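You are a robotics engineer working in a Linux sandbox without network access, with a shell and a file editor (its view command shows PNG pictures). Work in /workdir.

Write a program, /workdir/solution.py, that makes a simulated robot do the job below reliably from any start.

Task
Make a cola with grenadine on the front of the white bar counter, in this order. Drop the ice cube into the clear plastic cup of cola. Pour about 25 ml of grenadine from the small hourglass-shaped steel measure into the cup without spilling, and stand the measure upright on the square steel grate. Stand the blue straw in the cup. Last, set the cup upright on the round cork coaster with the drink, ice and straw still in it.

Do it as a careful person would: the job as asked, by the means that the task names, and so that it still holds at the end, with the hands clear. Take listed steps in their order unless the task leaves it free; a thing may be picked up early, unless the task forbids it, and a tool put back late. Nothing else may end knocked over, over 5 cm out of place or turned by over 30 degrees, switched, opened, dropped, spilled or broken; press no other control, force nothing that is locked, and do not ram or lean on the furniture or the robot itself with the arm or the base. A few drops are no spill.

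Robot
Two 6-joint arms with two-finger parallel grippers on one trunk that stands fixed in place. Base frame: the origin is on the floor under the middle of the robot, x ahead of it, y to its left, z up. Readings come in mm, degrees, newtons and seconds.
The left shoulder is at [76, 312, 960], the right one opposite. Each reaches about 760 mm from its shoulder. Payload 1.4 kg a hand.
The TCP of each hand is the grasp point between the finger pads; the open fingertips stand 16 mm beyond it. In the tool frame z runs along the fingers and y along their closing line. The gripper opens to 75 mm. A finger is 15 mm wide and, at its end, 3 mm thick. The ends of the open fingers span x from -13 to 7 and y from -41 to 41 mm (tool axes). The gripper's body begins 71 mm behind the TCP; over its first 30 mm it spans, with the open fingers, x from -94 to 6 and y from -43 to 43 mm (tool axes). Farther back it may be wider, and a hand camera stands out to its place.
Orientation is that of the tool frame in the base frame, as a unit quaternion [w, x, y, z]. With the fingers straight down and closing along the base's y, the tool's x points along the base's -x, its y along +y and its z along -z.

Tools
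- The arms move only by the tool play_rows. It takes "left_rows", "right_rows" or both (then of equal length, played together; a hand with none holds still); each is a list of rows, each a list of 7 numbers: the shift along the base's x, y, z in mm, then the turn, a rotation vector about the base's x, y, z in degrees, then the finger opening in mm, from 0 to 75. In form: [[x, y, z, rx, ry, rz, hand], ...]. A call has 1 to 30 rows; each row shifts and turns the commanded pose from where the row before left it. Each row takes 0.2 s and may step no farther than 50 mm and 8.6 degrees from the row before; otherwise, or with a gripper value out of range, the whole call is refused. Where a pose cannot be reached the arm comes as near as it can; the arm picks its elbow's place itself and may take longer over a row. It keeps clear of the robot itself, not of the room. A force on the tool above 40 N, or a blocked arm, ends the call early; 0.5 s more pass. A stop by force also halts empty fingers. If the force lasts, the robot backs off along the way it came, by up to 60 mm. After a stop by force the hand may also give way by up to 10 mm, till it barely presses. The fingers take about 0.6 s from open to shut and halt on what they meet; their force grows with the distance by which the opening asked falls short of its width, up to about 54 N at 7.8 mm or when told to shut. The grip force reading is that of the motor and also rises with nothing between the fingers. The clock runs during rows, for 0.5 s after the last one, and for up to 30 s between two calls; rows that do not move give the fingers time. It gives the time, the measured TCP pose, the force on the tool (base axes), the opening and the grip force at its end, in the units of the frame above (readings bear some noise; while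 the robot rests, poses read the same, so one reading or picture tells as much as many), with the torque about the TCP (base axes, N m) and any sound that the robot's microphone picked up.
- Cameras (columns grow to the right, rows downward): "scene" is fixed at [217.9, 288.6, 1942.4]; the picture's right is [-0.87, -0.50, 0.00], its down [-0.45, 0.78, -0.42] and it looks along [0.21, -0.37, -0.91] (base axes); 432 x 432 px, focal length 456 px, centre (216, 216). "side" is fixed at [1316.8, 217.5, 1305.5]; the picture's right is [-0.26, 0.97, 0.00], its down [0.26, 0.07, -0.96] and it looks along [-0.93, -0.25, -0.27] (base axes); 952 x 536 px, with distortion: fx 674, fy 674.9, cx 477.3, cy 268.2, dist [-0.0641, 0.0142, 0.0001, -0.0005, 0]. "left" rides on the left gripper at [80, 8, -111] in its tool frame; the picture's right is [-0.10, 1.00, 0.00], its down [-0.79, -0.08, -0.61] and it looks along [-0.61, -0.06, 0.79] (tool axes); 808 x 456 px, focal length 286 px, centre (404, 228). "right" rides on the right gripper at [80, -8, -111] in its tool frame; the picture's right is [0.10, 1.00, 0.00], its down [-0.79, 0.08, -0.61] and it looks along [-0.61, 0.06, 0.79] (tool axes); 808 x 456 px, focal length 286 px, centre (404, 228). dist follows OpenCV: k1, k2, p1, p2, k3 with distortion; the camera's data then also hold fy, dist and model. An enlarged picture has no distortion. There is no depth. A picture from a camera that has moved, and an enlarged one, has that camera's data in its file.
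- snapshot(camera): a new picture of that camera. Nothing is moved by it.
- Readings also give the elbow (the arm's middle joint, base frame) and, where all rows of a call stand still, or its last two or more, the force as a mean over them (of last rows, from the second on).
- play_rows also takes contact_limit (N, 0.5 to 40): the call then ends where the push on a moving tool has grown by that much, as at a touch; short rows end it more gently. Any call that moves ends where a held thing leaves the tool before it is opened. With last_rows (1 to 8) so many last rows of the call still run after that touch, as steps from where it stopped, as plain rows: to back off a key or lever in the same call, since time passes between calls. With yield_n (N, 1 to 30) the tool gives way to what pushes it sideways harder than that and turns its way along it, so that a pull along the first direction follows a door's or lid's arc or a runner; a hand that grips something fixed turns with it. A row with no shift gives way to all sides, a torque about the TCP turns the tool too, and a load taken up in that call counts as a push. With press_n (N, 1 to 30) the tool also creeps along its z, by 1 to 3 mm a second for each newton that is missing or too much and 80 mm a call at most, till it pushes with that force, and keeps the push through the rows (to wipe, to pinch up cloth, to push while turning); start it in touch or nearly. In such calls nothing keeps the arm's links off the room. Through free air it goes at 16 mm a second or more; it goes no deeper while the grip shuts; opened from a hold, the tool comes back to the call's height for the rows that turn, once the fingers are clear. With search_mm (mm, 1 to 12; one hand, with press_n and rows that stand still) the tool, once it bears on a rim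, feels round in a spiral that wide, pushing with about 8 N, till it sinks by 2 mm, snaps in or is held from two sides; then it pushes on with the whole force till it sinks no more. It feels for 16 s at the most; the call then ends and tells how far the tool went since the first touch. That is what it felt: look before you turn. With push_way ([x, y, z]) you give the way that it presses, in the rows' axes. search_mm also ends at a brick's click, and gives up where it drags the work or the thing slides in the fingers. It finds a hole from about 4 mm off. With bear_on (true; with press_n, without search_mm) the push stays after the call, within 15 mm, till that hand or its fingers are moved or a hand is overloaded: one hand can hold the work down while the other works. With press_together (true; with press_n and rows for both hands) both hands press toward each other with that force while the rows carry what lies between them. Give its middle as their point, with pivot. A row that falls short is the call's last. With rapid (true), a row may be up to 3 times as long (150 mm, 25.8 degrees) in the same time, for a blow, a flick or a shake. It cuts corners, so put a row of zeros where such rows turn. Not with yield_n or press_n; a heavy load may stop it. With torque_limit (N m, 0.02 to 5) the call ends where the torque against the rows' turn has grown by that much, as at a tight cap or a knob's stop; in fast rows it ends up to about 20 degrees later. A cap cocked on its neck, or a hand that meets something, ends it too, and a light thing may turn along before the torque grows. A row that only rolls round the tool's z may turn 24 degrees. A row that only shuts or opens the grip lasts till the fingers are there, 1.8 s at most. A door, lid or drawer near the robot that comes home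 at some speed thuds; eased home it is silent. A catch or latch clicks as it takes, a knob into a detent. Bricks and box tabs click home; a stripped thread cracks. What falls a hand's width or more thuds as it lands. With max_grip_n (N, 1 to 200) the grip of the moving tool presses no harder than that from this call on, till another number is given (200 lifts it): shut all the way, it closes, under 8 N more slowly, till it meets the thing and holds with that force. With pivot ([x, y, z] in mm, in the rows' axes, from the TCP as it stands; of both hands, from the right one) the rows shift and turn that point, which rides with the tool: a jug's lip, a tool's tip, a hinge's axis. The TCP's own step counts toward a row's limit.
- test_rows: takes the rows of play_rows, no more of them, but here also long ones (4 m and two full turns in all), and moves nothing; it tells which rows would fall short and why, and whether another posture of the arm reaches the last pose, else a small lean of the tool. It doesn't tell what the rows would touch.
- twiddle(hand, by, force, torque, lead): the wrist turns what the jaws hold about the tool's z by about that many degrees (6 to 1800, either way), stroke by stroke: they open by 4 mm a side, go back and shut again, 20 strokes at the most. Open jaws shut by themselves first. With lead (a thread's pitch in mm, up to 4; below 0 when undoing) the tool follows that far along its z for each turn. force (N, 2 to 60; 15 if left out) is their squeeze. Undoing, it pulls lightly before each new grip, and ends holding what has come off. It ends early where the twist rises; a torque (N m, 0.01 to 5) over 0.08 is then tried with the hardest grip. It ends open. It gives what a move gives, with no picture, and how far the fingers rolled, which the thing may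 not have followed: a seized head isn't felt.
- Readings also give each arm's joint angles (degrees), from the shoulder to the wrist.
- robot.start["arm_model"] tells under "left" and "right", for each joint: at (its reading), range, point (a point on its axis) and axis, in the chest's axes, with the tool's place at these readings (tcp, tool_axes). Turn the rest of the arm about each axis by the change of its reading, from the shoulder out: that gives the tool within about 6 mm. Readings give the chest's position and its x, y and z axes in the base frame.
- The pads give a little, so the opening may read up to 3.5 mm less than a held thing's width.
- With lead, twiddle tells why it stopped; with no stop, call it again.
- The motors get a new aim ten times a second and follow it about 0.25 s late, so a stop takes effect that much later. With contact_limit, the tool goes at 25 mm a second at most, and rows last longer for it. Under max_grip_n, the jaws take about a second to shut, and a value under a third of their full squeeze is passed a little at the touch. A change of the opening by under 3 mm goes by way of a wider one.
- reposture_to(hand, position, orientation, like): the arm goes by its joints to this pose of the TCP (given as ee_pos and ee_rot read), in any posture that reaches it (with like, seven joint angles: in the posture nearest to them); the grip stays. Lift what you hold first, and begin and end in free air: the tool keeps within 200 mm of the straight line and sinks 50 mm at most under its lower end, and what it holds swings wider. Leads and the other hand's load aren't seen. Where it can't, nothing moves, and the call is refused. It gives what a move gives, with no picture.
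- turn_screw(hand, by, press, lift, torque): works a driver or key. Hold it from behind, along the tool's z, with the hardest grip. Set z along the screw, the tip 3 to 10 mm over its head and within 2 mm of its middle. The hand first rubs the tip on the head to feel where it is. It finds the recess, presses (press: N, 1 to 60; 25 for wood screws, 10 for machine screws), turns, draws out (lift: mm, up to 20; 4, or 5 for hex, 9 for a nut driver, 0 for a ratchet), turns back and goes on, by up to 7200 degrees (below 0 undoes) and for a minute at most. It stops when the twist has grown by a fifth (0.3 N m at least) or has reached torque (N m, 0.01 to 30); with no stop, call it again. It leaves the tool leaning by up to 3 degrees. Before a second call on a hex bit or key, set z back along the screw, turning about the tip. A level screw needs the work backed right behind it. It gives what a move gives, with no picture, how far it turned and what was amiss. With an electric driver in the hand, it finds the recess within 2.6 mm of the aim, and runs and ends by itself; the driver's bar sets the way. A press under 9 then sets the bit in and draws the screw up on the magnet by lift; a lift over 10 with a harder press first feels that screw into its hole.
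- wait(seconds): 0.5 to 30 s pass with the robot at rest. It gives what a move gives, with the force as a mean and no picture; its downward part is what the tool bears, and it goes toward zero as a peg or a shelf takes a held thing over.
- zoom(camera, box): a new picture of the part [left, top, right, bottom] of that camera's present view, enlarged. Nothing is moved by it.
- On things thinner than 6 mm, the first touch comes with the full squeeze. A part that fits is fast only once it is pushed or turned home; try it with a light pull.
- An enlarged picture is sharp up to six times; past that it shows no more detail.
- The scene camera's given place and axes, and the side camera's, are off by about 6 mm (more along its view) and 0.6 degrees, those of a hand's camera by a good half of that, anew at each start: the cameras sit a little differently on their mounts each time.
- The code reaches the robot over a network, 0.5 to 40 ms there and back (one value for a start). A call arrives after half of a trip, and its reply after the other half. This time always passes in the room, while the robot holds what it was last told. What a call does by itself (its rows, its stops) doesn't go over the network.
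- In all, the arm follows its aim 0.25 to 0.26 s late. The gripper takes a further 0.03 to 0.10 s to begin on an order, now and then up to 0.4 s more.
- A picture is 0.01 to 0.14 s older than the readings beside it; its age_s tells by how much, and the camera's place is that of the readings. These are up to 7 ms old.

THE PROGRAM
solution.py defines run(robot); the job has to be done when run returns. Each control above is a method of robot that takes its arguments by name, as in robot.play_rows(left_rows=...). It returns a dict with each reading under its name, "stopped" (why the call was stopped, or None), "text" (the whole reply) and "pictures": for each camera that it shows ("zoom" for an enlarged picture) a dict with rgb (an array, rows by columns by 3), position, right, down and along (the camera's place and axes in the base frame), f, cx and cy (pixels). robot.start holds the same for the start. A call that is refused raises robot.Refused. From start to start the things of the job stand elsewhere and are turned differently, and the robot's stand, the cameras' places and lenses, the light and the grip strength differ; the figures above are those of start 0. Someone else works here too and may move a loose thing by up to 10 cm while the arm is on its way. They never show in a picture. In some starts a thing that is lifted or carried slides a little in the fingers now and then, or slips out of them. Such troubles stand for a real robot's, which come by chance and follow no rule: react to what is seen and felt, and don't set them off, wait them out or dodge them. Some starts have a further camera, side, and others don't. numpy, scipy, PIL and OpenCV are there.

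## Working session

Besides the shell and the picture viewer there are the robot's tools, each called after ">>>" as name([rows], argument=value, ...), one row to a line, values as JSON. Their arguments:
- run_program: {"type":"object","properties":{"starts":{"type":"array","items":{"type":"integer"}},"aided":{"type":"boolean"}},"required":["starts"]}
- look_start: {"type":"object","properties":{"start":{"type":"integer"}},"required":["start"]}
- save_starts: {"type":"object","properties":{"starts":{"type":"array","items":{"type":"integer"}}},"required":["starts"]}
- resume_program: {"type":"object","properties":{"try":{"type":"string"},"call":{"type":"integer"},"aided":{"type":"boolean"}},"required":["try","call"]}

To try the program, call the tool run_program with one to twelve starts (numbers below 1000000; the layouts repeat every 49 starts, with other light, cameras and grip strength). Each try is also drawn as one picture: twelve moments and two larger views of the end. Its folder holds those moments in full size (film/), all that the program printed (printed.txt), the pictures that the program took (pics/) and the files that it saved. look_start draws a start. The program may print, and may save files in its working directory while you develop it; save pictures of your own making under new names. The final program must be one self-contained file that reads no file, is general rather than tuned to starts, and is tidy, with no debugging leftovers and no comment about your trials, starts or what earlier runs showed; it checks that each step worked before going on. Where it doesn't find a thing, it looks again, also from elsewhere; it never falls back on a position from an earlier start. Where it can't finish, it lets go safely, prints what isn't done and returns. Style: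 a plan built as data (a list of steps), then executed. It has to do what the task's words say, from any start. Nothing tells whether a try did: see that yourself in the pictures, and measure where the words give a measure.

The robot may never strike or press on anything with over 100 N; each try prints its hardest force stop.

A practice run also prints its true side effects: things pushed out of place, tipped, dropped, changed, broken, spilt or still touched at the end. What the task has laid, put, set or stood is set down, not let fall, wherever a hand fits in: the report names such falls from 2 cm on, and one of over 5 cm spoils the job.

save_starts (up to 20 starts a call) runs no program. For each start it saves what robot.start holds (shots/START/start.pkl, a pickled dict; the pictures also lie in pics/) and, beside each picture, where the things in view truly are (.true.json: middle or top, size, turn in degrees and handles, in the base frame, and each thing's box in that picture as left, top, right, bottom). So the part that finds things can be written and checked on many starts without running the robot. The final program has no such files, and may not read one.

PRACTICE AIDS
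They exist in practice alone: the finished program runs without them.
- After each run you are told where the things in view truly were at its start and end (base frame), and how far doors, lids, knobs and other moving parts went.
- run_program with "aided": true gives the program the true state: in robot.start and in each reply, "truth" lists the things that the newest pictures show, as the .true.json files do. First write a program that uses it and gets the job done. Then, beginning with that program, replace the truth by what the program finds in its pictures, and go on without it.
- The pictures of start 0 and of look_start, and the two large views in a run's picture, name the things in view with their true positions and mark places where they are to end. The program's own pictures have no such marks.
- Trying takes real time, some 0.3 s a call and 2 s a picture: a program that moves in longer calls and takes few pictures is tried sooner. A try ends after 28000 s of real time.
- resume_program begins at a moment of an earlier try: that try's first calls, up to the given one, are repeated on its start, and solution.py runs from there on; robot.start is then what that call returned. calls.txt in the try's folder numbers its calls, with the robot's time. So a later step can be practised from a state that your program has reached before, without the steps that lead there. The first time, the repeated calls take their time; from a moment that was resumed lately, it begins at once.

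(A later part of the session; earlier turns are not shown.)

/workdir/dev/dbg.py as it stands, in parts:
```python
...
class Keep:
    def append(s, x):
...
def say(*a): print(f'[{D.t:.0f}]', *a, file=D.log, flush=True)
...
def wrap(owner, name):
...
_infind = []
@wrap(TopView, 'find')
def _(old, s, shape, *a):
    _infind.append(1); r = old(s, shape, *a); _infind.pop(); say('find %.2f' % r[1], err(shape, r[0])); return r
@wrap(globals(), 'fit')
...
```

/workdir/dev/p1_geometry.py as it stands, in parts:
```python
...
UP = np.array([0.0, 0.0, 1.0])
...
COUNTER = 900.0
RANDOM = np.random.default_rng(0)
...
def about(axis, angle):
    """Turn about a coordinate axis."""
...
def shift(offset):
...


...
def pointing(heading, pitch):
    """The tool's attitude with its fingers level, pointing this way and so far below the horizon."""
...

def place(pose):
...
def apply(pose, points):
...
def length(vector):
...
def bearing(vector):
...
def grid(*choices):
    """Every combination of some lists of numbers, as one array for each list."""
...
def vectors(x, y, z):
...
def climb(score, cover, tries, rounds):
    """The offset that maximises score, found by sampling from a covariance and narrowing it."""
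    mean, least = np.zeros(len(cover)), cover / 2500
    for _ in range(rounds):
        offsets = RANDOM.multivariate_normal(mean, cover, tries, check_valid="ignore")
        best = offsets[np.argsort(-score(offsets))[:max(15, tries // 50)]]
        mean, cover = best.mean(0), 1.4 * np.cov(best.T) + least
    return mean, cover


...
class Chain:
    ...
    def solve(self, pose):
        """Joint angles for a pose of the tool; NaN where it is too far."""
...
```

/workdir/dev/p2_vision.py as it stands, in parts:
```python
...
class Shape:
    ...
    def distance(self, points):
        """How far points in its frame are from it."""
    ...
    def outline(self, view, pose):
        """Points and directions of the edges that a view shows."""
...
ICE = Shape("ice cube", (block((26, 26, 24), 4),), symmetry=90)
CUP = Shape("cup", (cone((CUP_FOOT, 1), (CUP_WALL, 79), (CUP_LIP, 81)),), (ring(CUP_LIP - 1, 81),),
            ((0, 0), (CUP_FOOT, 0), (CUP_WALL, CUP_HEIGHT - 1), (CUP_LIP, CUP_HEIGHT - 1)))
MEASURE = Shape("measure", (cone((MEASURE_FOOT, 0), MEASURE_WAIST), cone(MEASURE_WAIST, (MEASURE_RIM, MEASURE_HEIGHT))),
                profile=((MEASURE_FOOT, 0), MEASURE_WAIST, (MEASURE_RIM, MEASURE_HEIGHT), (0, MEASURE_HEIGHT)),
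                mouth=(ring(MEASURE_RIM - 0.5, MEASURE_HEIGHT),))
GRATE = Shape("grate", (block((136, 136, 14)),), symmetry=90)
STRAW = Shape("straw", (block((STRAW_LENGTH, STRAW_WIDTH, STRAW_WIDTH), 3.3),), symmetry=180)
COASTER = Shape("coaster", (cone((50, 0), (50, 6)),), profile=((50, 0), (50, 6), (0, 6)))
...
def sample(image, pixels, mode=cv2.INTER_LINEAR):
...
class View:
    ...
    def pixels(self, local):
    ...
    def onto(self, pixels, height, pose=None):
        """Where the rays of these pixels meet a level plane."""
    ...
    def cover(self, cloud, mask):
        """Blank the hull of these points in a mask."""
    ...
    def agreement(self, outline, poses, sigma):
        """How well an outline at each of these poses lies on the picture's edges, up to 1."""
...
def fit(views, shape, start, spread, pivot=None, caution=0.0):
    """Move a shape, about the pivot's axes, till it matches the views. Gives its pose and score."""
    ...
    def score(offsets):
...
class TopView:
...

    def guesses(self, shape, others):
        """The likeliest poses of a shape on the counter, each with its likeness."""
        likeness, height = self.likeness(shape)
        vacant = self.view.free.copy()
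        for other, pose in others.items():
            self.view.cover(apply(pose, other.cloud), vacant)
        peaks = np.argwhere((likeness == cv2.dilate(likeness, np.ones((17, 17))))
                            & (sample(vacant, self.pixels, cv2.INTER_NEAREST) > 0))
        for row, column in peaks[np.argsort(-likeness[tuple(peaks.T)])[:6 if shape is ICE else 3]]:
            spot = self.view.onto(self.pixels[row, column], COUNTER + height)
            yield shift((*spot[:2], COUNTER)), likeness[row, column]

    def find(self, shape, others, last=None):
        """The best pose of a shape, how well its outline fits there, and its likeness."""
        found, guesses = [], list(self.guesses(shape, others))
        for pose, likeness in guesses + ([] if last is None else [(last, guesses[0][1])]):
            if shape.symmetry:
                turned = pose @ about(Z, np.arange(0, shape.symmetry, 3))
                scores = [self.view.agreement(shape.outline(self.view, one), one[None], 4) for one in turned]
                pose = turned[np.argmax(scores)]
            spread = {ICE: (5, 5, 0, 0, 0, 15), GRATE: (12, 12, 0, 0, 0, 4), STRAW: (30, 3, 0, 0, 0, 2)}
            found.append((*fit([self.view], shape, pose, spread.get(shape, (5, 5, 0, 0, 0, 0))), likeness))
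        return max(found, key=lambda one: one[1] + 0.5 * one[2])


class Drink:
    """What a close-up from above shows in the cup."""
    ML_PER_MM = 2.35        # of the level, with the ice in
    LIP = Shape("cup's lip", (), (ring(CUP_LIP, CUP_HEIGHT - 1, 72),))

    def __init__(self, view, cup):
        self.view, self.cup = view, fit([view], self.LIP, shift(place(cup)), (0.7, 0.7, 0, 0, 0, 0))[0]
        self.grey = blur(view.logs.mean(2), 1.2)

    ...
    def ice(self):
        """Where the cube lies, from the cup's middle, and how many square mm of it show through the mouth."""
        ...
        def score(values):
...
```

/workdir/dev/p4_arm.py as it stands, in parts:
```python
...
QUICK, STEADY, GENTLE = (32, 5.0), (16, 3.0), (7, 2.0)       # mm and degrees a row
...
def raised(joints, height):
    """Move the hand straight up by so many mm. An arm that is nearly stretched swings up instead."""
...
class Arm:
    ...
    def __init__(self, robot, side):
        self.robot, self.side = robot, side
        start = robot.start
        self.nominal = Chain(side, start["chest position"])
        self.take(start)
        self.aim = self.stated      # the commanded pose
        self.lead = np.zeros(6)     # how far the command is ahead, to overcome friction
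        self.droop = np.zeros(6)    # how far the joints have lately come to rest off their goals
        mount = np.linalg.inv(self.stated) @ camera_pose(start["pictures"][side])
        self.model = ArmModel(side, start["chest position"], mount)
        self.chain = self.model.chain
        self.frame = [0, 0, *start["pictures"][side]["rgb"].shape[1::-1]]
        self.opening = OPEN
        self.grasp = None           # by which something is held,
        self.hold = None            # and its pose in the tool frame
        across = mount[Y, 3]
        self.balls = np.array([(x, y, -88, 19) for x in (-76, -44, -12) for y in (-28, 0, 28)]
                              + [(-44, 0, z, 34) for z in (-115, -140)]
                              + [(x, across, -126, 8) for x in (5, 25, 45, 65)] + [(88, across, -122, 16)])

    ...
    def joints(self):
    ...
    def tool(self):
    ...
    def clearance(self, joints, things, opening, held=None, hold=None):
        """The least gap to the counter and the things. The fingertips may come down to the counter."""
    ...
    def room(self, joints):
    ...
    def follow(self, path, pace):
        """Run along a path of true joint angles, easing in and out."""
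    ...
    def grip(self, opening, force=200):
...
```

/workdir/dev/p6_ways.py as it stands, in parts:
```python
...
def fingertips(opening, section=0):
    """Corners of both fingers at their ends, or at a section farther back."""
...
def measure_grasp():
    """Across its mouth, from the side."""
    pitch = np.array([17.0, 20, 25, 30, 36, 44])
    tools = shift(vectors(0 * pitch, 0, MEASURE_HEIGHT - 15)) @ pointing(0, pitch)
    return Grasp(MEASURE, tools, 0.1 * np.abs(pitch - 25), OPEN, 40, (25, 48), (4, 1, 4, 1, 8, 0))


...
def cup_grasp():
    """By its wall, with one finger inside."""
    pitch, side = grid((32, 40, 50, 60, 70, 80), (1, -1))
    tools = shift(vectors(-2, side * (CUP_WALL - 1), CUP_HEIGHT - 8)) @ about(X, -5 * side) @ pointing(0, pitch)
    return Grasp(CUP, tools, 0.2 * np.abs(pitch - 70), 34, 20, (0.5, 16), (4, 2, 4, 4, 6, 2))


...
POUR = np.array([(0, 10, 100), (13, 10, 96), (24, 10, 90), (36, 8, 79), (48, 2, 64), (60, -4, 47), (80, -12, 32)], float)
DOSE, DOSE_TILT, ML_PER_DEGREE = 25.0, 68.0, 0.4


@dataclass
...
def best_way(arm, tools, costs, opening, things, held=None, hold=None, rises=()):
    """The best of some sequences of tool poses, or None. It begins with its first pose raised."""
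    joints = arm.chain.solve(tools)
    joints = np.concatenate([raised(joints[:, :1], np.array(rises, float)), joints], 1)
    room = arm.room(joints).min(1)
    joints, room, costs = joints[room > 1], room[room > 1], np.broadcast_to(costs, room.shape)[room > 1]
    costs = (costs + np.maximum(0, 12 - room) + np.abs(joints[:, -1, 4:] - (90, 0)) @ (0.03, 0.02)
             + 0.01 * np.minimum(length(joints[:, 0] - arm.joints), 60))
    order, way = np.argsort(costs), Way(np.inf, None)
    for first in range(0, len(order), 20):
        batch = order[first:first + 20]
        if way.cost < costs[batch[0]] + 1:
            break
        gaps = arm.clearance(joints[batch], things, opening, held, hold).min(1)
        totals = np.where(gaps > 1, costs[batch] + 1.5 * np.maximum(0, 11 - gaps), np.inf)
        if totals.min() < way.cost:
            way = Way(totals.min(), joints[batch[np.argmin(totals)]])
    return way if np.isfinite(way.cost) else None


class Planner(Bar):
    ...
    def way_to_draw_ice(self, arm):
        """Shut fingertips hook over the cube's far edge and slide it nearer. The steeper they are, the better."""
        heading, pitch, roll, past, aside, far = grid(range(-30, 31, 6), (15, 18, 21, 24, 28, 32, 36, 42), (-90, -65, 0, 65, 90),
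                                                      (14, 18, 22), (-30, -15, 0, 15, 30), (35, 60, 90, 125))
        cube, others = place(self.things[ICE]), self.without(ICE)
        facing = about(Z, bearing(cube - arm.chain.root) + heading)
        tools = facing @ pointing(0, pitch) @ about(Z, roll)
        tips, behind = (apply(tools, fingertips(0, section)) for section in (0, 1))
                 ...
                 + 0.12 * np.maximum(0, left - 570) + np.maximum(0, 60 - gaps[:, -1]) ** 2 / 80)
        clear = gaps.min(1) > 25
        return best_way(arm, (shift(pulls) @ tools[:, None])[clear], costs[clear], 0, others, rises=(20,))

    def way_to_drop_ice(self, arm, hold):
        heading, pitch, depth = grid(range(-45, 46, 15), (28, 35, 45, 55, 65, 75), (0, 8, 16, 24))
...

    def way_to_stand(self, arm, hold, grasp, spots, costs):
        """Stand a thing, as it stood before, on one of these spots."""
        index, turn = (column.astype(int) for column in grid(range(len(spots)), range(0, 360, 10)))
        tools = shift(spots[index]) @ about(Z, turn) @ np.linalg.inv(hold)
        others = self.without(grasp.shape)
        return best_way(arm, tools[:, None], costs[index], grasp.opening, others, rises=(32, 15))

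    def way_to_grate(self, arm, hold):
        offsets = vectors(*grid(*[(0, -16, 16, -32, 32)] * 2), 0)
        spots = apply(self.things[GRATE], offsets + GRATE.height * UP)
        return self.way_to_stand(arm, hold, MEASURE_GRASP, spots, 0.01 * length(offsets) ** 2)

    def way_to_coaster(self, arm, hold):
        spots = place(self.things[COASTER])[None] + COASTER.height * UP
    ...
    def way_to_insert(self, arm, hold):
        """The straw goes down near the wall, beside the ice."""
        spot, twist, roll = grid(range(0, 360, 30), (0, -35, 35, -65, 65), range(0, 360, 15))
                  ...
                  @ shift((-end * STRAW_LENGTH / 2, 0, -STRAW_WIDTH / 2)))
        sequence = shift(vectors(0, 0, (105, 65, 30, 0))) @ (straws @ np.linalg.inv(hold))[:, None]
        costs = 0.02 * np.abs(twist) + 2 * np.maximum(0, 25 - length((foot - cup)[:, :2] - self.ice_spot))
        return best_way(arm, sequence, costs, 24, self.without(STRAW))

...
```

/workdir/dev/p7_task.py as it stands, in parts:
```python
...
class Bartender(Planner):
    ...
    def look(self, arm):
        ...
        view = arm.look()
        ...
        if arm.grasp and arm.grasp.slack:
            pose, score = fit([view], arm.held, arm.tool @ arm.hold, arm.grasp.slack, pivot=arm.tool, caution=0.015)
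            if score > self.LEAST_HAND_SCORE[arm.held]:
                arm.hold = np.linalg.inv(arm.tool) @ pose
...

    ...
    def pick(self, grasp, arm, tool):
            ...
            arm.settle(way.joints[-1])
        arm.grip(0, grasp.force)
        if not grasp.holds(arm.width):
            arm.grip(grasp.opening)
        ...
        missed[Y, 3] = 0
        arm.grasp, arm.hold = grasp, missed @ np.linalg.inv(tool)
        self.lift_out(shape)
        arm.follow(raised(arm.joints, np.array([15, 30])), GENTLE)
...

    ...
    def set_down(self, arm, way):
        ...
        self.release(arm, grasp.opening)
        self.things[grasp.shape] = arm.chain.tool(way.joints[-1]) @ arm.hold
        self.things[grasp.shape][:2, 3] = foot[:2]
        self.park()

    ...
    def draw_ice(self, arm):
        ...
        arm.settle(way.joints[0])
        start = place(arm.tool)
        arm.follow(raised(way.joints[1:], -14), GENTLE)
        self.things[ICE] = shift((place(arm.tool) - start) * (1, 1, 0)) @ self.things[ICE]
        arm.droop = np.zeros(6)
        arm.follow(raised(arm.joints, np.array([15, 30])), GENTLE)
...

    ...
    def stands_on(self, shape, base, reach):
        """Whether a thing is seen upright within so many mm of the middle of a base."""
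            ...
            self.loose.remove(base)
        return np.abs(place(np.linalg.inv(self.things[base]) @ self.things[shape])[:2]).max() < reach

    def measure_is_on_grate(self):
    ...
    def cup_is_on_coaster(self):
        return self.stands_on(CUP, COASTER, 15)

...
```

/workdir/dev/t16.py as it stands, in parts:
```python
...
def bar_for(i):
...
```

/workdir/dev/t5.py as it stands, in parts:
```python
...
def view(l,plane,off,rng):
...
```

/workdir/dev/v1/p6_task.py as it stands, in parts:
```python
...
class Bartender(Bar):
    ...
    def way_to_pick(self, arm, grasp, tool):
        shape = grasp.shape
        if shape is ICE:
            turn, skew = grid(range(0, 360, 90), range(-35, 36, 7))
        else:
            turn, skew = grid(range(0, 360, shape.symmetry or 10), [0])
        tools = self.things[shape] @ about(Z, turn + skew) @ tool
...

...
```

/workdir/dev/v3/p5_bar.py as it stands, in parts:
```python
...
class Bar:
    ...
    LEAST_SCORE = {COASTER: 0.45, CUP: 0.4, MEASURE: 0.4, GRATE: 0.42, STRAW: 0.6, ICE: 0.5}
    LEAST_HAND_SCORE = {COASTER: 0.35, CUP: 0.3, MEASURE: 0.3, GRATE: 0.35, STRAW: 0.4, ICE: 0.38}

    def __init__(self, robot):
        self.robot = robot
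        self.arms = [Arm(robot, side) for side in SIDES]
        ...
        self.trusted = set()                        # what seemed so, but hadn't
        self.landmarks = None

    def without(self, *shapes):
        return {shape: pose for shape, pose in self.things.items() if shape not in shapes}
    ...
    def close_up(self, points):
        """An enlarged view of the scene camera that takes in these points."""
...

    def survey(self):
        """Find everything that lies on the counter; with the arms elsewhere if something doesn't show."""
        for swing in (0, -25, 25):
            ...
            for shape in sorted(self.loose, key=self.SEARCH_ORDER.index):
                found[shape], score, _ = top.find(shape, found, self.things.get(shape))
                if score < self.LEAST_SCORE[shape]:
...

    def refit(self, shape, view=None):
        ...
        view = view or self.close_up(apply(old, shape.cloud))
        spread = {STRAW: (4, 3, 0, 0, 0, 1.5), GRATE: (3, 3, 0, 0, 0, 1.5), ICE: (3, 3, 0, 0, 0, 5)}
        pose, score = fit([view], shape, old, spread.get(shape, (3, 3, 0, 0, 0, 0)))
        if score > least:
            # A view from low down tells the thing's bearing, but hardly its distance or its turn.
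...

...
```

```bash
cd /workdir/dev; mkdir -p v4; cp p*.py dbg.py v4/; python - <<'E'
import re
def sub(f, a, b):
    s=open(f).read(); assert s.count(a)==1,(f,a,s.count(a)); open(f,'w').write(s.replace(a,b))
sub('p1_geometry.py', """        best = offsets[np.argsort(-score(offsets))[:max(15, tries // 50)]]
""", """        scores = np.concatenate([score(part) for part in np.array_split(offsets, tries // 400 + 1)])
        best = offsets[np.argsort(-scores)[:max(15, tries // 50)]]
""")
s=open('p2_vision.py').read()
a=s.index("    def guesses(self, shape, others):"); b=s.index("class Drink:")
s=s[:a]+'''    def guesses(self, shape, others):
        """The likeliest places of a shape on the counter, each with its likeness."""
        likeness, height = self.likeness(shape)
        vacant = self.view.free.copy()
        for other, pose in others.items():
            self.view.cover(apply(pose, other.cloud), vacant)
        peaks = np.argwhere((likeness == cv2.dilate(likeness, np.ones((17, 17))))
                            & (sample(vacant, self.pixels, cv2.INTER_NEAREST) > 0))
        for row, column in peaks[np.argsort(-likeness[tuple(peaks.T)])[:8 if shape is ICE else 3]]:
            spot = self.view.onto(self.pixels[row, column], COUNTER + height)
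            yield shift((*spot[:2], COUNTER)), likeness[row, column]

    def match(self, shape, pose):
        """The best pose of a shape near a guess, and how well its outline fits there."""
        if shape.symmetry:
            turned = pose @ about(Z, np.arange(0, shape.symmetry, 3))
            scores = [self.view.agreement(shape.outline(self.view, one), one[None], 4) for one in turned]
            pose = turned[np.argmax(scores)]
        spread = {ICE: (5, 5, 0, 0, 0, 15), GRATE: (12, 12, 0, 0, 0, 4), STRAW: (30, 3, 0, 0, 0, 2)}
        return fit([self.view], shape, pose, spread.get(shape, (5, 5, 0, 0, 0, 0)))


'''+s[b:]
open('p2_vision.py','w').write(s)
E
grep -n "last" v3/p2_vision.py v2/p2*.py | head; cat t16.py t33.py
```

```text
v3/p2_vision.py:274:    def find(self, shape, others, last=None):
v3/p2_vision.py:277:        for pose, likeness in guesses + ([] if last is None else [(last, guesses[0][1])]):
from lib import *
# offline planning on all layouts
L=np.load('layouts.npy'); st=pickle.load(open('../shots/0/start.pkl','rb'))
class R: start=st
def bar_for(i):
    b=Bartender(R); b.things={s:shift((l[0],l[1],900))@about(Z,0 if s is STRAW else l[2]) for s,l in zip((ICE,CUP,MEASURE,GRATE,STRAW,COASTER),L[i])}
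    for a in b.arms: a.reading=PARK.copy()
    return b
def plan(b,g,way,later,held,out):
    for _ in range(3):
        if held is None:
            held=b.choose(g,way,later) or b.choose(g,lambda a,h:b.way_to_counter(a,h,g))
            if not held: out.append('FAILpick'); return
            out.append(f"{g.shape.name[:2]}:{held[0].side[0]}{np.degrees(np.arcsin(-held[1][2,2])):.0f}/{b.way_to_pick(held[0],g,held[1]).cost:.0f}+{g.costs[np.argmin(np.abs(g.tools-held[1]).sum((1,2)))]:.0f}")
        arm,tool=held; hold=np.linalg.inv(tool); w=way(arm,hold)
        if w: out.append('>%.0f'%w.cost); return held
        b.things.pop(g.shape); w=b.way_to_counter(arm,hold,g)
        if not w: out.append('FAILrelay'); return
        b.things[g.shape]=arm.chain.tool(w.joints[-1])@hold; out.append(f'RELAY{place(b.things[g.shape])[:2].astype(int)}'); held=None
    out.append('FAIL')
if __name__=='__main__':
  for i in eval(sys.argv[1]):
    b=bar_for(i); out=[]; t0=time.time(); only=sys.argv[2] if len(sys.argv)>2 else 'imsc'
    if 'i' in only: plan(b,ICE_GRASP,b.way_to_drop_ice,None,None,out)
    b.things.pop(ICE,0)
    if 'm' in only:
        h=plan(b,MEASURE_GRASP,b.way_to_pour,b.way_to_grate,None,out)
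        if h: plan(b,MEASURE_GRASP,b.way_to_grate,None,h,out)
    b.things[MEASURE]=shift((0,0,14))@b.things[GRATE]
    if 's' in only: plan(b,STRAW_GRASP,b.way_to_insert,None,None,out)
    b.things.pop(STRAW,0)
    if 'c' in only: plan(b,CUP_GRASP,b.way_to_coaster,None,None,out)
    print(i,*out,'%.0fs'%(time.time()-t0),flush=True)
from t16 import *
for i in range(49):
    b=bar_for(i)
    for _ in range(3):
        r=min(length((place(b.things[ICE])-a.chain.root)[:2]) for a in b.arms)
        if not b.ice_is_awkward(): break
        t0=time.time(); ws=[(w,a) for a in b.arms if (w:=b.way_to_draw_ice(a))]
        if not ws: print(i,'no draw'); break
        w,a=min(ws,key=lambda x:x[0].cost); d=place(a.chain.tool(w.joints[-1]))-place(a.chain.tool(w.joints[1]))
        print(i,int(r),'draw',a.side,'%.1f'%w.cost,d,np.round(w.joints[1]),'pitch %.0f'%np.degrees(np.arcsin(-a.chain.tool(w.joints[1])[2,2])),'past %.0f'%length((apply(a.chain.tool(w.joints[1]),np.array([[1.,0,16]]))[0]-place(b.things[ICE]))[:2]),'gap %.0f'%a.clearance(w.joints,b.without(ICE),0).min(),'%.1fs'%(time.time()-t0)); b.things[ICE]=shift(d)@b.things[ICE]
    r=min(length((place(b.things[ICE])-a.chain.root)[:2]) for a in b.arms)
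    c=b.choose(ICE_GRASP,b.way_to_drop_ice) or b.choose(ICE_GRASP,lambda a,h:b.way_to_counter(a,h,ICE_GRASP))
    if not c: print(i,'NONE'); continue
    arm,tool=c; w=b.way_to_pick(arm,ICE_GRASP,tool); T=np.linalg.inv(b.things[ICE])@arm.chain.tool(w.joints[-1])
    if _ or w.cost>6: print(i,int(r),arm.side,'pitch %.0f'%(np.degrees(np.arcsin(-tool[2,2]))),place(tool),'skew %.0f'%((bearing(T[:3,Y])+45)%90-45),'cost %.0f'%w.cost,np.round(w.joints[-1]),'gap %.0f'%arm.clearance(w.joints,b.things,54).min(), bool(b.way_to_drop_ice(arm,np.linalg.inv(tool))))
```

```bash
cd /workdir/dev; cat > ed.py <<'E'
def sub(f, a, b):
    s=open(f).read(); assert s.count(a)==1,(f,a,s.count(a)); open(f,'w').write(s.replace(a,b))
def between(f, a, b, new):
    s=open(f).read(); i=s.index(a); j=s.index(b,i); open(f,'w').write(s[:i]+new+s[j:])
E
python - <<'E'
from ed import *
sub('p5_bar.py', """        self.landmarks = None

""", """        self.tried = []                             # where a hand has reached for the ice cube
        self.landmarks = None

""")
sub('p5_bar.py', """    def survey(self):
""", '''    def spot(self, top, shape, others):
        """The likeliest pose of a shape, and how well it fits there. Close-ups decide between near rivals."""
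        guesses, rivals = list(top.guesses(shape, others)), []
        if shape in self.things:
            guesses.append((self.things[shape], guesses[-1][1]))
        for guess, likeness in guesses:
            pose, score = top.match(shape, guess)
            failures = sum(shape is ICE and length(place(pose) - spot) < 20 for spot in self.tried)
            rivals.append((score + 0.5 * likeness - 0.2 * failures, pose, score))
        rivals.sort(key=lambda rival: -rival[0])
        rivals = [rival for rival in rivals if rival[0] > rivals[0][0] - 0.35]
        if all(length(place(pose) - place(rivals[0][1])) < 20 for _, pose, _ in rivals):
            return rivals[0][1:]
        rivals = [(worth, *fit([self.close_up(apply(pose, shape.cloud))], shape, pose, self.WANDER[shape]))
                  for worth, pose, _ in rivals]
        return max(rivals, key=lambda rival: rival[0] + rival[2])[1:]

    def survey(self):
''')
sub('p5_bar.py', "found[shape], score, _ = top.find(shape, found, self.things.get(shape))", "found[shape], score = self.spot(top, shape, found)")
sub('p5_bar.py', """        spread = {STRAW: (4, 3, 0, 0, 0, 1.5), GRATE: (3, 3, 0, 0, 0, 1.5), ICE: (3, 3, 0, 0, 0, 5)}
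        pose, score = fit([view], shape, old, spread.get(shape, (3, 3, 0, 0, 0, 0)))
""", """        pose, score = fit([view], shape, old, self.WANDER[shape])
""")
sub('p5_bar.py', """ICE: 0.38}
""", """ICE: 0.38}
    WANDER = {shape: (3, 3, 0, 0, 0, turn)      # how far a second look may correct a thing
              for shape, turn in {COASTER: 0, CUP: 0, MEASURE: 0, GRATE: 1.5, STRAW: 1.5, ICE: 6}.items()}
""")
# ways
sub('p6_ways.py', """        gaps = arm.clearance(joints[batch], things, opening, held, hold).min(1)
        totals = np.where(gaps > 1, costs[batch] + 1.5 * np.maximum(0, 11 - gaps), np.inf)
""", """        path = np.linspace(joints[batch, :-1], joints[batch, 1:], 4)
        gaps = arm.clearance(path, things, opening, held, hold).min((0, 2))
        totals = np.where(gaps > 2, costs[batch] + np.maximum(0, 12 - gaps) ** 2 / 4, np.inf)
""")
sub('p6_ways.py', "(4, 1, 4, 1, 8, 0))", "(3, 1, 3, 7, 7, 0))")
sub('p6_ways.py', "(4, 2, 4, 4, 6, 2))", "(3, 3, 4, 3, 3, 0))")
sub('p6_ways.py', """        clear = gaps.min(1) > 25
        return best_way(arm, (shift(pulls) @ tools[:, None])[clear], costs[clear], 0, others, rises=(20,))
""", """        clear = gaps.min(1) > 25
        higher = {shape: shift(DRAW_PRESS * UP) @ pose for shape, pose in others.items()}
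        return best_way(arm, (shift(pulls) @ tools[:, None])[clear], costs[clear], 0, higher, rises=(20,))
""")
sub('p6_ways.py', """DOSE, DOSE_TILT, ML_PER_DEGREE = 25.0, 68.0, 0.4
""", """DOSE, DOSE_TILT, ML_PER_DEGREE = 25.0, 68.0, 0.4
DRAW_PRESS = 14.0       # how far below its way the hand is told to go while it draws the ice cube
""")
between('p6_ways.py', "    def way_to_stand(", "    def way_to_grate", '''    def way_to_stand(self, arm, hold, grasp, spots, costs):
        """Stand a thing on one of these spots. If it has to lean a little, it rights itself when let go."""
        for lean in (0, 6, 12):
            index, turn, toward = grid(range(len(spots)), range(0, 360, 10), range(0, 360, 60) if lean else [0])
            index, leaning = index.astype(int), about(Z, toward) @ about(Y, lean) @ about(Z, -toward)
            tools = shift(spots[index]) @ about(Z, turn) @ leaning @ np.linalg.inv(hold)
            way = best_way(arm, tools[:, None], costs[index] + 2 * lean, grasp.opening,
                           self.without(grasp.shape), rises=(32, 15))
            if way:
                return way
        return None

''')
sub('p6_ways.py', '''"""The straw goes down near the wall, beside the ice."""''', '''"""The straw enters by the middle of the mouth and goes down near the wall, beside the ice."""''')
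sub('p6_ways.py', """        sequence = shift(vectors(0, 0, (105, 65, 30, 0))) @ (straws @ np.linalg.inv(hold))[:, None]
""", """        offsets = (cup - foot)[:, None] * vectors((1, 1, 0, 0), (1, 1, 0, 0), 0) + vectors(0, 0, (105, 68, 38, 0))
        sequence = shift(offsets) @ (straws @ np.linalg.inv(hold))[:, None]
""")
# task
sub('p7_task.py', """            pose, score = fit([view], arm.held, arm.tool @ arm.hold, arm.grasp.slack, pivot=arm.tool, caution=0.015)
""", """            start = arm.tool @ arm.first_hold
            pivot = start @ shift(place(np.linalg.inv(arm.first_hold)) + 10 * UP)
            pose, score = fit([view], arm.held, start, arm.grasp.slack, pivot=pivot, caution=0.015)
""")
sub('p7_task.py', """        arm.grasp, arm.hold = grasp, missed @ np.linalg.inv(tool)
""", """        arm.grasp = grasp
        arm.hold = arm.first_hold = missed @ np.linalg.inv(tool)
""")
sub('p7_task.py', """        arm.grip(0, grasp.force)
""", """        if shape is ICE:
            self.tried.append(place(self.things[ICE]))
        arm.grip(0, grasp.force)
""")
sub('p4_arm.py', """        self.hold = None            # and its pose in the tool frame
""", """        self.hold = None            # its pose in the tool frame,
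        self.first_hold = None      # and that pose before it could slide
""")
sub('p7_task.py', """        self.things[grasp.shape] = arm.chain.tool(way.joints[-1]) @ arm.hold
        self.things[grasp.shape][:2, 3] = foot[:2]
""", """        self.things[grasp.shape] = shift((*foot[:2], place(arm.chain.tool(way.joints[-1]) @ arm.hold)[Z]))
""")
sub('p7_task.py', """        start = place(arm.tool)
        arm.follow(raised(way.joints[1:], -14), GENTLE)
""", """        start = place(arm.tool)
        self.tried.append(place(self.things[ICE]))
        arm.follow(raised(way.joints[1:], -DRAW_PRESS), GENTLE)
""")
sub('p7_task.py', """        return np.abs(place(np.linalg.inv(self.things[base]) @ self.things[shape])[:2]).max() < reach
""", """        offset = place(np.linalg.inv(self.things[base]) @ self.things[shape])[:2]
        return (np.abs(offset).max() if base.symmetry else length(offset)) < reach
""")
sub('p7_task.py', "self.stands_on(CUP, COASTER, 15)", "self.stands_on(CUP, COASTER, 18)")
sub('dbg.py', """@wrap(TopView, 'find')
def _(old, s, shape, *a):
    _infind.append(1); r = old(s, shape, *a); _infind.pop(); say(""", """@wrap(TopView, 'match')
def _(old, s, *a): _infind.append(1); r = old(s, *a); _infind.pop(); return r
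@wrap(Bar, 'spot')
def _(old, s, top, shape, *a):
    r = old(s, top, shape, *a); say(""")
E
(python t33.py > o1.txt 2>&1 &  python t16.py "range(49)" msc > o2.txt 2>&1; wait); cat o1.txt o2.txt
```

```text
16 650 draw left 7.9 [-72.5   53.33   0.  ] [ 3. 58. 54. 11. 61. 48.] pitch 28 past 22 gap 10 0.4s
16 568 left pitch 46 [-5.56  0.   19.37] skew -0 cost 3 [  1.  50.  53.  47.  56. -44.] gap 13 True
24 no draw
24 NONE
33 701 draw left 19.5 [-34.22  -7.37   0.  ] [ 15.  67.  38.  18. 100. -84.] pitch 32 past 22 gap 13 4.2s
33 668 draw left 11.8 [-115.    -48.99    0.  ] [ 13.  62.  38.  24. 108.  12.] pitch 32 past 22 gap 8 1.2s
33 568 draw left 3.3 [-34.88   2.93   0.  ] [ 19.  38.  74.  21. 100.  10.] pitch 42 past 22 gap 20 0.3s
33 533 left pitch 46 [-5.56  0.   19.37] skew -0 cost 3 [ 26.  41.  69.  42. 125.  46.] gap 12 True
34 654 draw left 7.7 [-81.98  37.13  -0.  ] [-5. 59. 40. 27. 79. -8.] pitch 36 past 22 gap 14 0.5s
34 575 left pitch 54 [-4.7   0.   20.06] skew -7 cost 1 [-7. 47. 57. 40. 90.  0.] gap 13 True
38 645 draw right 11.3 [-58.27 -68.59   0.  ] [ 9. 60. 50. 16. 55. 43.] pitch 28 past 18 gap 6 3.8s
38 569 right pitch 40 [-6.13  0.   18.65] skew 0 cost 3 [  6.  47.  61.  39.  50. -44.] gap 12 True
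39 753 draw right 35.2 [-26.59 -22.76  -0.  ] [ 22.  73.  39.  -3.  72. -96.] pitch 18 past 18 gap 6 1.1s
39 no draw
39 NONE
46 no draw
46 NONE
48 619 draw left 5.8 [-61.52  65.69  -0.  ] [15. 60. 39. 38. 67. 42.] pitch 42 past 22 gap 16 1.9s
48 538 left pitch 46 [-5.56  0.   19.37] skew 14 cost 5 [ 10.  48.  55.  55.  51. -58.] gap 11 True
0 me:r25/1+0 >6 >1 st:l74/3+4 >9 cu:l60/1+2 >3 1s
1 me:l20/2+0 >21 >6 st:l66/3+6 >10 cu:l40/7+6 >1 1s
2 me:r25/1+0 >9 >1 st:l74/3+4 >9 cu:l60/1+2 >1 1s
3 me:l17/4+1 >9 >1 st:l74/3+4 >9 cu:l50/1+4 >1 1s
4 me:r20/1+0 >14 >1 st:l74/3+4 >9 cu:r50/1+4 >1 1s
5 me:r20/1+0 >6 >1 st:l74/3+4 >9 cu:r60/1+2 >1 1s
6 me:r17/5+1 >9 >1 st:l74/3+4 >9 cu:l50/1+4 >1 1s
7 me:r20/1+0 >14 >1 st:l74/3+4 >9 cu:r50/1+4 >1 1s
8 me:r25/1+0 >9 >1 st:l74/3+4 >9 cu:r60/1+2 >1 1s
9 me:r20/1+0 >21 >1 st:l74/3+4 >9 cu:l40/7+6 >1 1s
10 me:r25/1+0 >6 >1 st:l74/3+4 >9 cu:r69/1+0 >1 1s
11 me:r20/1+0 >21 >1 st:l74/3+4 >9 cu:r40/7+6 >1 1s
12 me:r25/1+0 >9 >1 st:l74/3+4 >9 cu:r60/1+2 >1 1s
13 me:r20/1+0 >9 >1 st:l74/3+4 >9 cu:r60/1+2 >1 1s
14 me:r17/4+1 >21 >1 st:l74/3+4 >9 cu:l50/1+4 >1 1s
15 me:r36/1+1 >10 >1 st:l74/3+4 >9 cu:r60/1+2 >1 1s
16 me:r25/1+0 RELAY[535  18] me:l20/1+0 >9 RELAY[535  18] me:r25/1+0 >1 st:l66/3+6 >10 cu:l40/6+6 >1 1s
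17 me:r20/1+0 >21 >1 st:l74/3+4 >9 cu:l50/1+4 >1 1s
18 me:l20/1+0 >5 >6 st:l74/3+4 >9 cu:l69/1+0 >1 1s
19 me:r25/1+0 >9 >1 st:l66/3+6 >10 cu:r60/1+2 >1 1s
20 me:r20/1+0 >14 >1 st:l74/3+4 >9 cu:r50/1+4 >1 1s
21 me:r20/1+0 >9 >1 st:l74/3+4 >9 cu:l60/1+2 >1 1s
22 me:r20/1+0 >14 >1 st:l74/3+4 >9 cu:l50/1+4 >1 1s
23 me:r20/1+0 >14 >1 st:l74/3+4 >9 cu:l50/2+4 >1 1s
24 me:l20/1+0 >14 RELAY[558  63] me:r25/1+0 >1 st:l66/3+6 >14 cu:l40/7+6 >1 1s
25 me:r25/1+0 >6 >1 st:l74/3+4 >9 cu:r60/1+2 >1 1s
26 me:r20/1+0 >14 >1 st:l74/3+4 >9 cu:r50/1+4 >1 1s
27 me:r25/1+0 >9 >1 st:l74/3+4 >9 cu:l60/1+2 >1 1s
28 me:r25/1+0 >6 >1 st:l74/3+4 >9 cu:r69/1+0 >1 1s
29 me:r25/1+0 >6 >1 st:l74/3+4 >9 cu:r69/1+0 >1 1s
30 me:r25/1+0 >9 >1 st:l66/3+6 >10 cu:r60/1+2 >1 1s
31 me:r25/1+0 RELAY[427 118] me:l17/4+1 >14 >7 st:l74/3+4 >9 cu:l50/3+4 >1 1s
32 me:r20/2+0 >14 >1 st:l74/3+4 >9 cu:r50/1+4 >1 1s
33 me:l20/1+0 >6 RELAY[543 106] me:r20/1+0 >25 st:l66/3+6 >14 cu:l50/1+4 >1 1s
34 me:l20/1+0 >6 >3 st:l66/4+6 >13 cu:l69/1+0 >1 1s
35 me:r25/1+0 >6 >1 st:l74/3+4 >9 cu:r69/1+0 >1 1s
36 me:r17/4+1 >9 >1 st:l66/3+6 >10 cu:r50/1+4 >1 1s
37 me:r25/1+0 >6 >1 st:l74/3+4 >9 cu:r69/1+0 >1 1s
38 me:r25/1+0 >9 >1 st:l66/7+6 >10 cu:r60/1+2 >1 1s
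39 me:r25/1+0 >14 >1 st:l74/3+4 >14 cu:r50/1+4 >1 1s
40 me:r20/1+0 >14 >1 st:l74/3+4 >9 cu:l50/1+4 >1 1s
41 me:l20/1+0 >6 >36 st:l74/3+4 >13 cu:l60/1+2 >1 1s
42 me:r25/1+0 >6 >1 st:l74/3+4 >9 cu:r60/1+2 >1 1s
43 me:r17/4+1 >14 >1 st:l74/3+4 >9 cu:r50/1+4 >1 1s
44 me:r17/4+1 >9 >1 st:l74/3+4 >9 cu:r50/1+4 >1 1s
45 me:r20/1+0 >9 >1 st:l74/3+4 >9 cu:r60/1+2 >1 1s
46 me:r20/1+0 >21 >1 st:l66/3+6 >14 cu:l40/7+6 >1 1s
47 me:r25/1+0 >6 >1 st:l74/3+4 >9 cu:r60/1+2 >1 1s
48 me:r20/1+0 >14 >1 st:l74/3+4 >14 cu:r50/1+4 >1 1s
```

```bash
cd /workdir/dev; cat > t44.py <<'E'
from t16 import *
def explore(b,arm,N=60000,lift=8):
    U=RANDOM.uniform((-45,12,-115,14,-70,30),(45,50,115,22,70,130),(N,6)); heading,pitch,roll,past,aside,far=U.T
    cube, others = place(b.things[ICE]), b.without(ICE)
    facing = about(Z, bearing(cube - arm.chain.root) + heading)
    tools = facing @ pointing(0, pitch) @ about(Z, roll)
    tips, behind = (apply(tools, fingertips(0, section)) for section in (0, 1))
    slope = np.maximum(0, behind[..., Z].min(1) - tips[..., Z].min(1)) / 12
    tools[:, :3, 3] = (cube + past[:, None] * facing[:, :3, X] + vectors(*-tips.mean(1)[:, :2].T, ICE.height - 4 - tips[..., Z].min(1)))
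    pulls = apply(facing @ about(Z, aside), vectors((0, 1, 2, 3), 0, 0) / -3) * far[:, None, None]
    gaps = np.min([shape.distance(apply(np.linalg.inv(pose), cube + pulls)) for shape, pose in others.items()], 0)
    J=arm.chain.solve(shift(pulls)@tools[:,None]); J=np.concatenate([raised(J[:,:1],np.array([20.])),J],1)
    ok=(arm.room(J).min(1)>1)&(gaps.min(1)>25)&(slope>0.08)
    J,U,slope,g0=J[ok],U[ok],slope[ok],gaps[ok][:,-1]
    higher={s:shift(lift*UP)@p for s,p in others.items()}
    G=np.concatenate([arm.clearance(np.linspace(j[:,:-1],j[:,1:],3),higher,0).min((0,2)) for j in np.array_split(J[:4000],40)]) if len(J)>40 else np.zeros(0)
    print(arm.side,ok.sum(),(G>2).sum(),(G>6).sum())
    for i in np.argsort(-G)[:8]: print('   gap %.0f slope %.2f room %.0f endgap %.0f'%(G[i],slope[i],arm.room(J[i]).min(),g0[i]),U[i].round(0))
for i in (24,39,46,33,38):
    b=bar_for(i); print(i,{s.name:place(p)[:2].round() for s,p in b.things.items()})
    for a in b.arms: explore(b,a)
E
time python t44.py
```

```text
24 {'ice cube': array([744.,  63.]), 'cup': array([641., 174.]), 'measure': array([648., -11.]), 'grate': array([ 640., -393.]), 'straw': array([580., 320.]), 'coaster': array([545., -84.])}
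left 6619 0 0
   gap -0 slope 0.24 room 10 endgap 86 [-14.  34.  99.  16.  10.  41.]
   gap -1 slope 0.32 room 10 endgap 67 [-14.  33.  91.  16.  11.  65.]
   gap -1 slope 0.29 room 10 endgap 64 [-14.  32.  92.  19.  24. 107.]
   gap -1 slope 0.22 room 12 endgap 82 [-13.  33.  99.  17.  15.  48.]
   gap -1 slope 0.17 room 1 endgap 39 [-15.  36. 109.  18.  47.  82.]
   gap -1 slope 0.28 room 6 endgap 28 [  6.  25. -36.  14.  29. 130.]
   gap -2 slope 0.31 room 8 endgap 70 [-13.  32.  90.  19.  28. 128.]
   gap -3 slope 0.19 room 8 endgap 77 [-15.  33. 102.  21.  34.  34.]
right 0 0 0
39 {'ice cube': array([756., -11.]), 'cup': array([553.,   7.]), 'measure': array([ 643., -158.]), 'grate': array([ 661., -502.]), 'straw': array([580., 220.]), 'coaster': array([ 543., -242.])}
left 5 0 0
right 304 1 0
   gap 4 slope 0.11 room 7 endgap 132 [ 15.  20. -82.  17.   6.  35.]
   gap 2 slope 0.13 room 4 endgap 135 [ 19.  22. -89.  18.  14.  31.]
   gap 0 slope 0.10 room 5 endgap 138 [-19.  19.  80.  19.  22.  33.]
   gap 0 slope 0.09 room 1 endgap 133 [-18.  17.  60.  17.  34.  34.]
   gap -1 slope 0.09 room 2 endgap 137 [ 18.  21. -93.  22. -32.  39.]
   gap -2 slope 0.11 room 6 endgap 124 [-18.  20.  76.  15.  40.  43.]
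   gap -2 slope 0.10 room 5 endgap 135 [ 22.  19. -80.  17. -44.  39.]
   gap -2 slope 0.11 room 3 endgap 143 [ 15.  20. -83.  20.  55.  32.]
46 {'ice cube': array([720.,  53.]), 'cup': array([563.,  64.]), 'measure': array([ 720., -104.]), 'grate': array([ 700., -319.]), 'straw': array([580., 320.]), 'coaster': array([ 548., -100.])}
left 14121 42 19
   gap 18 slope 0.20 room 9 endgap 106 [  -5.   37. -109.   18.  -37.  106.]
   gap 16 slope 0.09 room 14 endgap 119 [ -11.   34. -114.   18.  -43.   51.]
   gap 15 slope 0.16 room 15 endgap 123 [  -5.   35. -109.   17.  -48.   95.]
   gap 14 slope 0.16 room 11 endgap 97 [  -5.   35. -110.   21.  -29.   64.]
   gap 14 slope 0.14 room 5 endgap 142 [ -11.   34. -109.   21.  -48.  122.]
   gap 13 slope 0.14 room 11 endgap 85 [  -4.   36. -113.   15.  -26.  108.]
   gap 12 slope 0.17 room 2 endgap 88 [ -13.   36. -110.   15.    8.   44.]
   gap 11 slope 0.38 room 3 endgap 132 [-11.  29.  26.  19. -51.  80.]
right 989 0 0
   gap -7 slope 0.08 room 15 endgap 95 [ -5.  19.  87.  15. -13.  34.]
   gap -7 slope 0.09 room 9 endgap 105 [-5. 19. 81. 19. 26. 47.]
   gap -7 slope 0.10 room 11 endgap 33 [ -3.  19.  87.  17.  48. 126.]
   gap -7 slope 0.17 room 4 endgap 82 [-17.  23.  78.  14.  -8.  46.]
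   gap -7 slope 0.13 room 5 endgap 57 [ 13.  17. -44.  15.  30.  92.]
   gap -8 slope 0.09 room 3 endgap 96 [-15.  28. 103.  14.  -4.  33.]
   gap -8 slope 0.12 room 7 endgap 108 [-3. 21. 82. 16. 60. 30.]
   gap -8 slope 0.13 room 3 endgap 105 [-4. 21. 82. 18. 25. 48.]
33 {'ice cube': array([753., 192.]), 'cup': array([554., 241.]), 'measure': array([620.,  68.]), 'grate': array([ 815., -140.]), 'straw': array([580., 420.]), 'coaster': array([531., -32.])}
left 16066 168 77
   gap 17 slope 0.39 room 4 endgap 139 [ -9.  35.  58.  14. -70. 121.]
   gap 17 slope 0.37 room 9 endgap 163 [-10.  31.  44.  16. -68.  91.]
   gap 16 slope 0.33 room 5 endgap 160 [-28.  30.  48.  21. -40.  42.]
   gap 16 slope 0.37 room 7 endgap 166 [-19.  33.  56.  18. -59.  54.]
   gap 16 slope 0.36 room 14 endgap 105 [ 14.  30. -41.  14.  38.  58.]
   gap 15 slope 0.28 room 7 endgap 164 [-13.  30. -89.  21. -63.  55.]
   gap 15 slope 0.32 room 2 endgap 164 [-37.  30.  59.  15. -38.  45.]
   gap 15 slope 0.38 room 3 endgap 157 [ -2.  33.  49.  15. -63.  45.]
right 0 0 0
38 {'ice cube': array([668., -83.]), 'cup': array([555., -76.]), 'measure': array([ 695., -259.]), 'grate': array([ 515., -388.]), 'straw': array([530., 170.]), 'coaster': array([ 502., -217.])}
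left 7425 7 1
   gap 6 slope 0.09 room 7 endgap 87 [ -10.   32. -111.   14.  -46.   39.]
   gap 5 slope 0.09 room 12 endgap 77 [  -4.   33. -111.   17.  -35.   66.]
   gap 5 slope 0.09 room 11 endgap 126 [  -3.   33. -111.   18.  -66.   94.]
   gap 4 slope 0.17 room 2 endgap 28 [  -3.   34. -106.   20.    9.   67.]
   gap 4 slope 0.22 room 5 endgap 54 [  -1.   35. -104.   14.    8.   33.]
   gap 3 slope 0.10 room 6 endgap 85 [-17.  18. -62.  19. -38.  31.]
   gap 3 slope 0.14 room 4 endgap 128 [  -4.   36. -112.   15.  -58.  110.]
   gap 2 slope 0.17 room 9 endgap 100 [-13.  21. -51.  16. -33.  99.]
right 27018 97 50
   gap 18 slope 0.36 room 14 endgap 40 [ 20.  46. 109.  17.  -8. 118.]
   gap 17 slope 0.32 room 3 endgap 37 [ 29.  41. 105.  19.  -3. 128.]
   gap 15 slope 0.33 room 18 endgap 69 [ 21.  42. 105.  22.  16. 103.]
   gap 14 slope 0.31 room 15 endgap 39 [ 33.  29.  55.  16. -21.  73.]
   gap 13 slope 0.20 room 28 endgap 52 [ 33.  25.  71.  15. -48.  32.]
   gap 12 slope 0.30 room 27 endgap 82 [ 20.  40. 104.  16.  35.  32.]
   gap 12 slope 0.11 room 30 endgap 64 [ 35.  20.  77.  18. -10.  37.]
   gap 12 slope 0.39 room 4 endgap 78 [29. 34. 51. 21. 19. 42.]
real	0m15.661s
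user	0m15.261s
sys	0m0.556s
```

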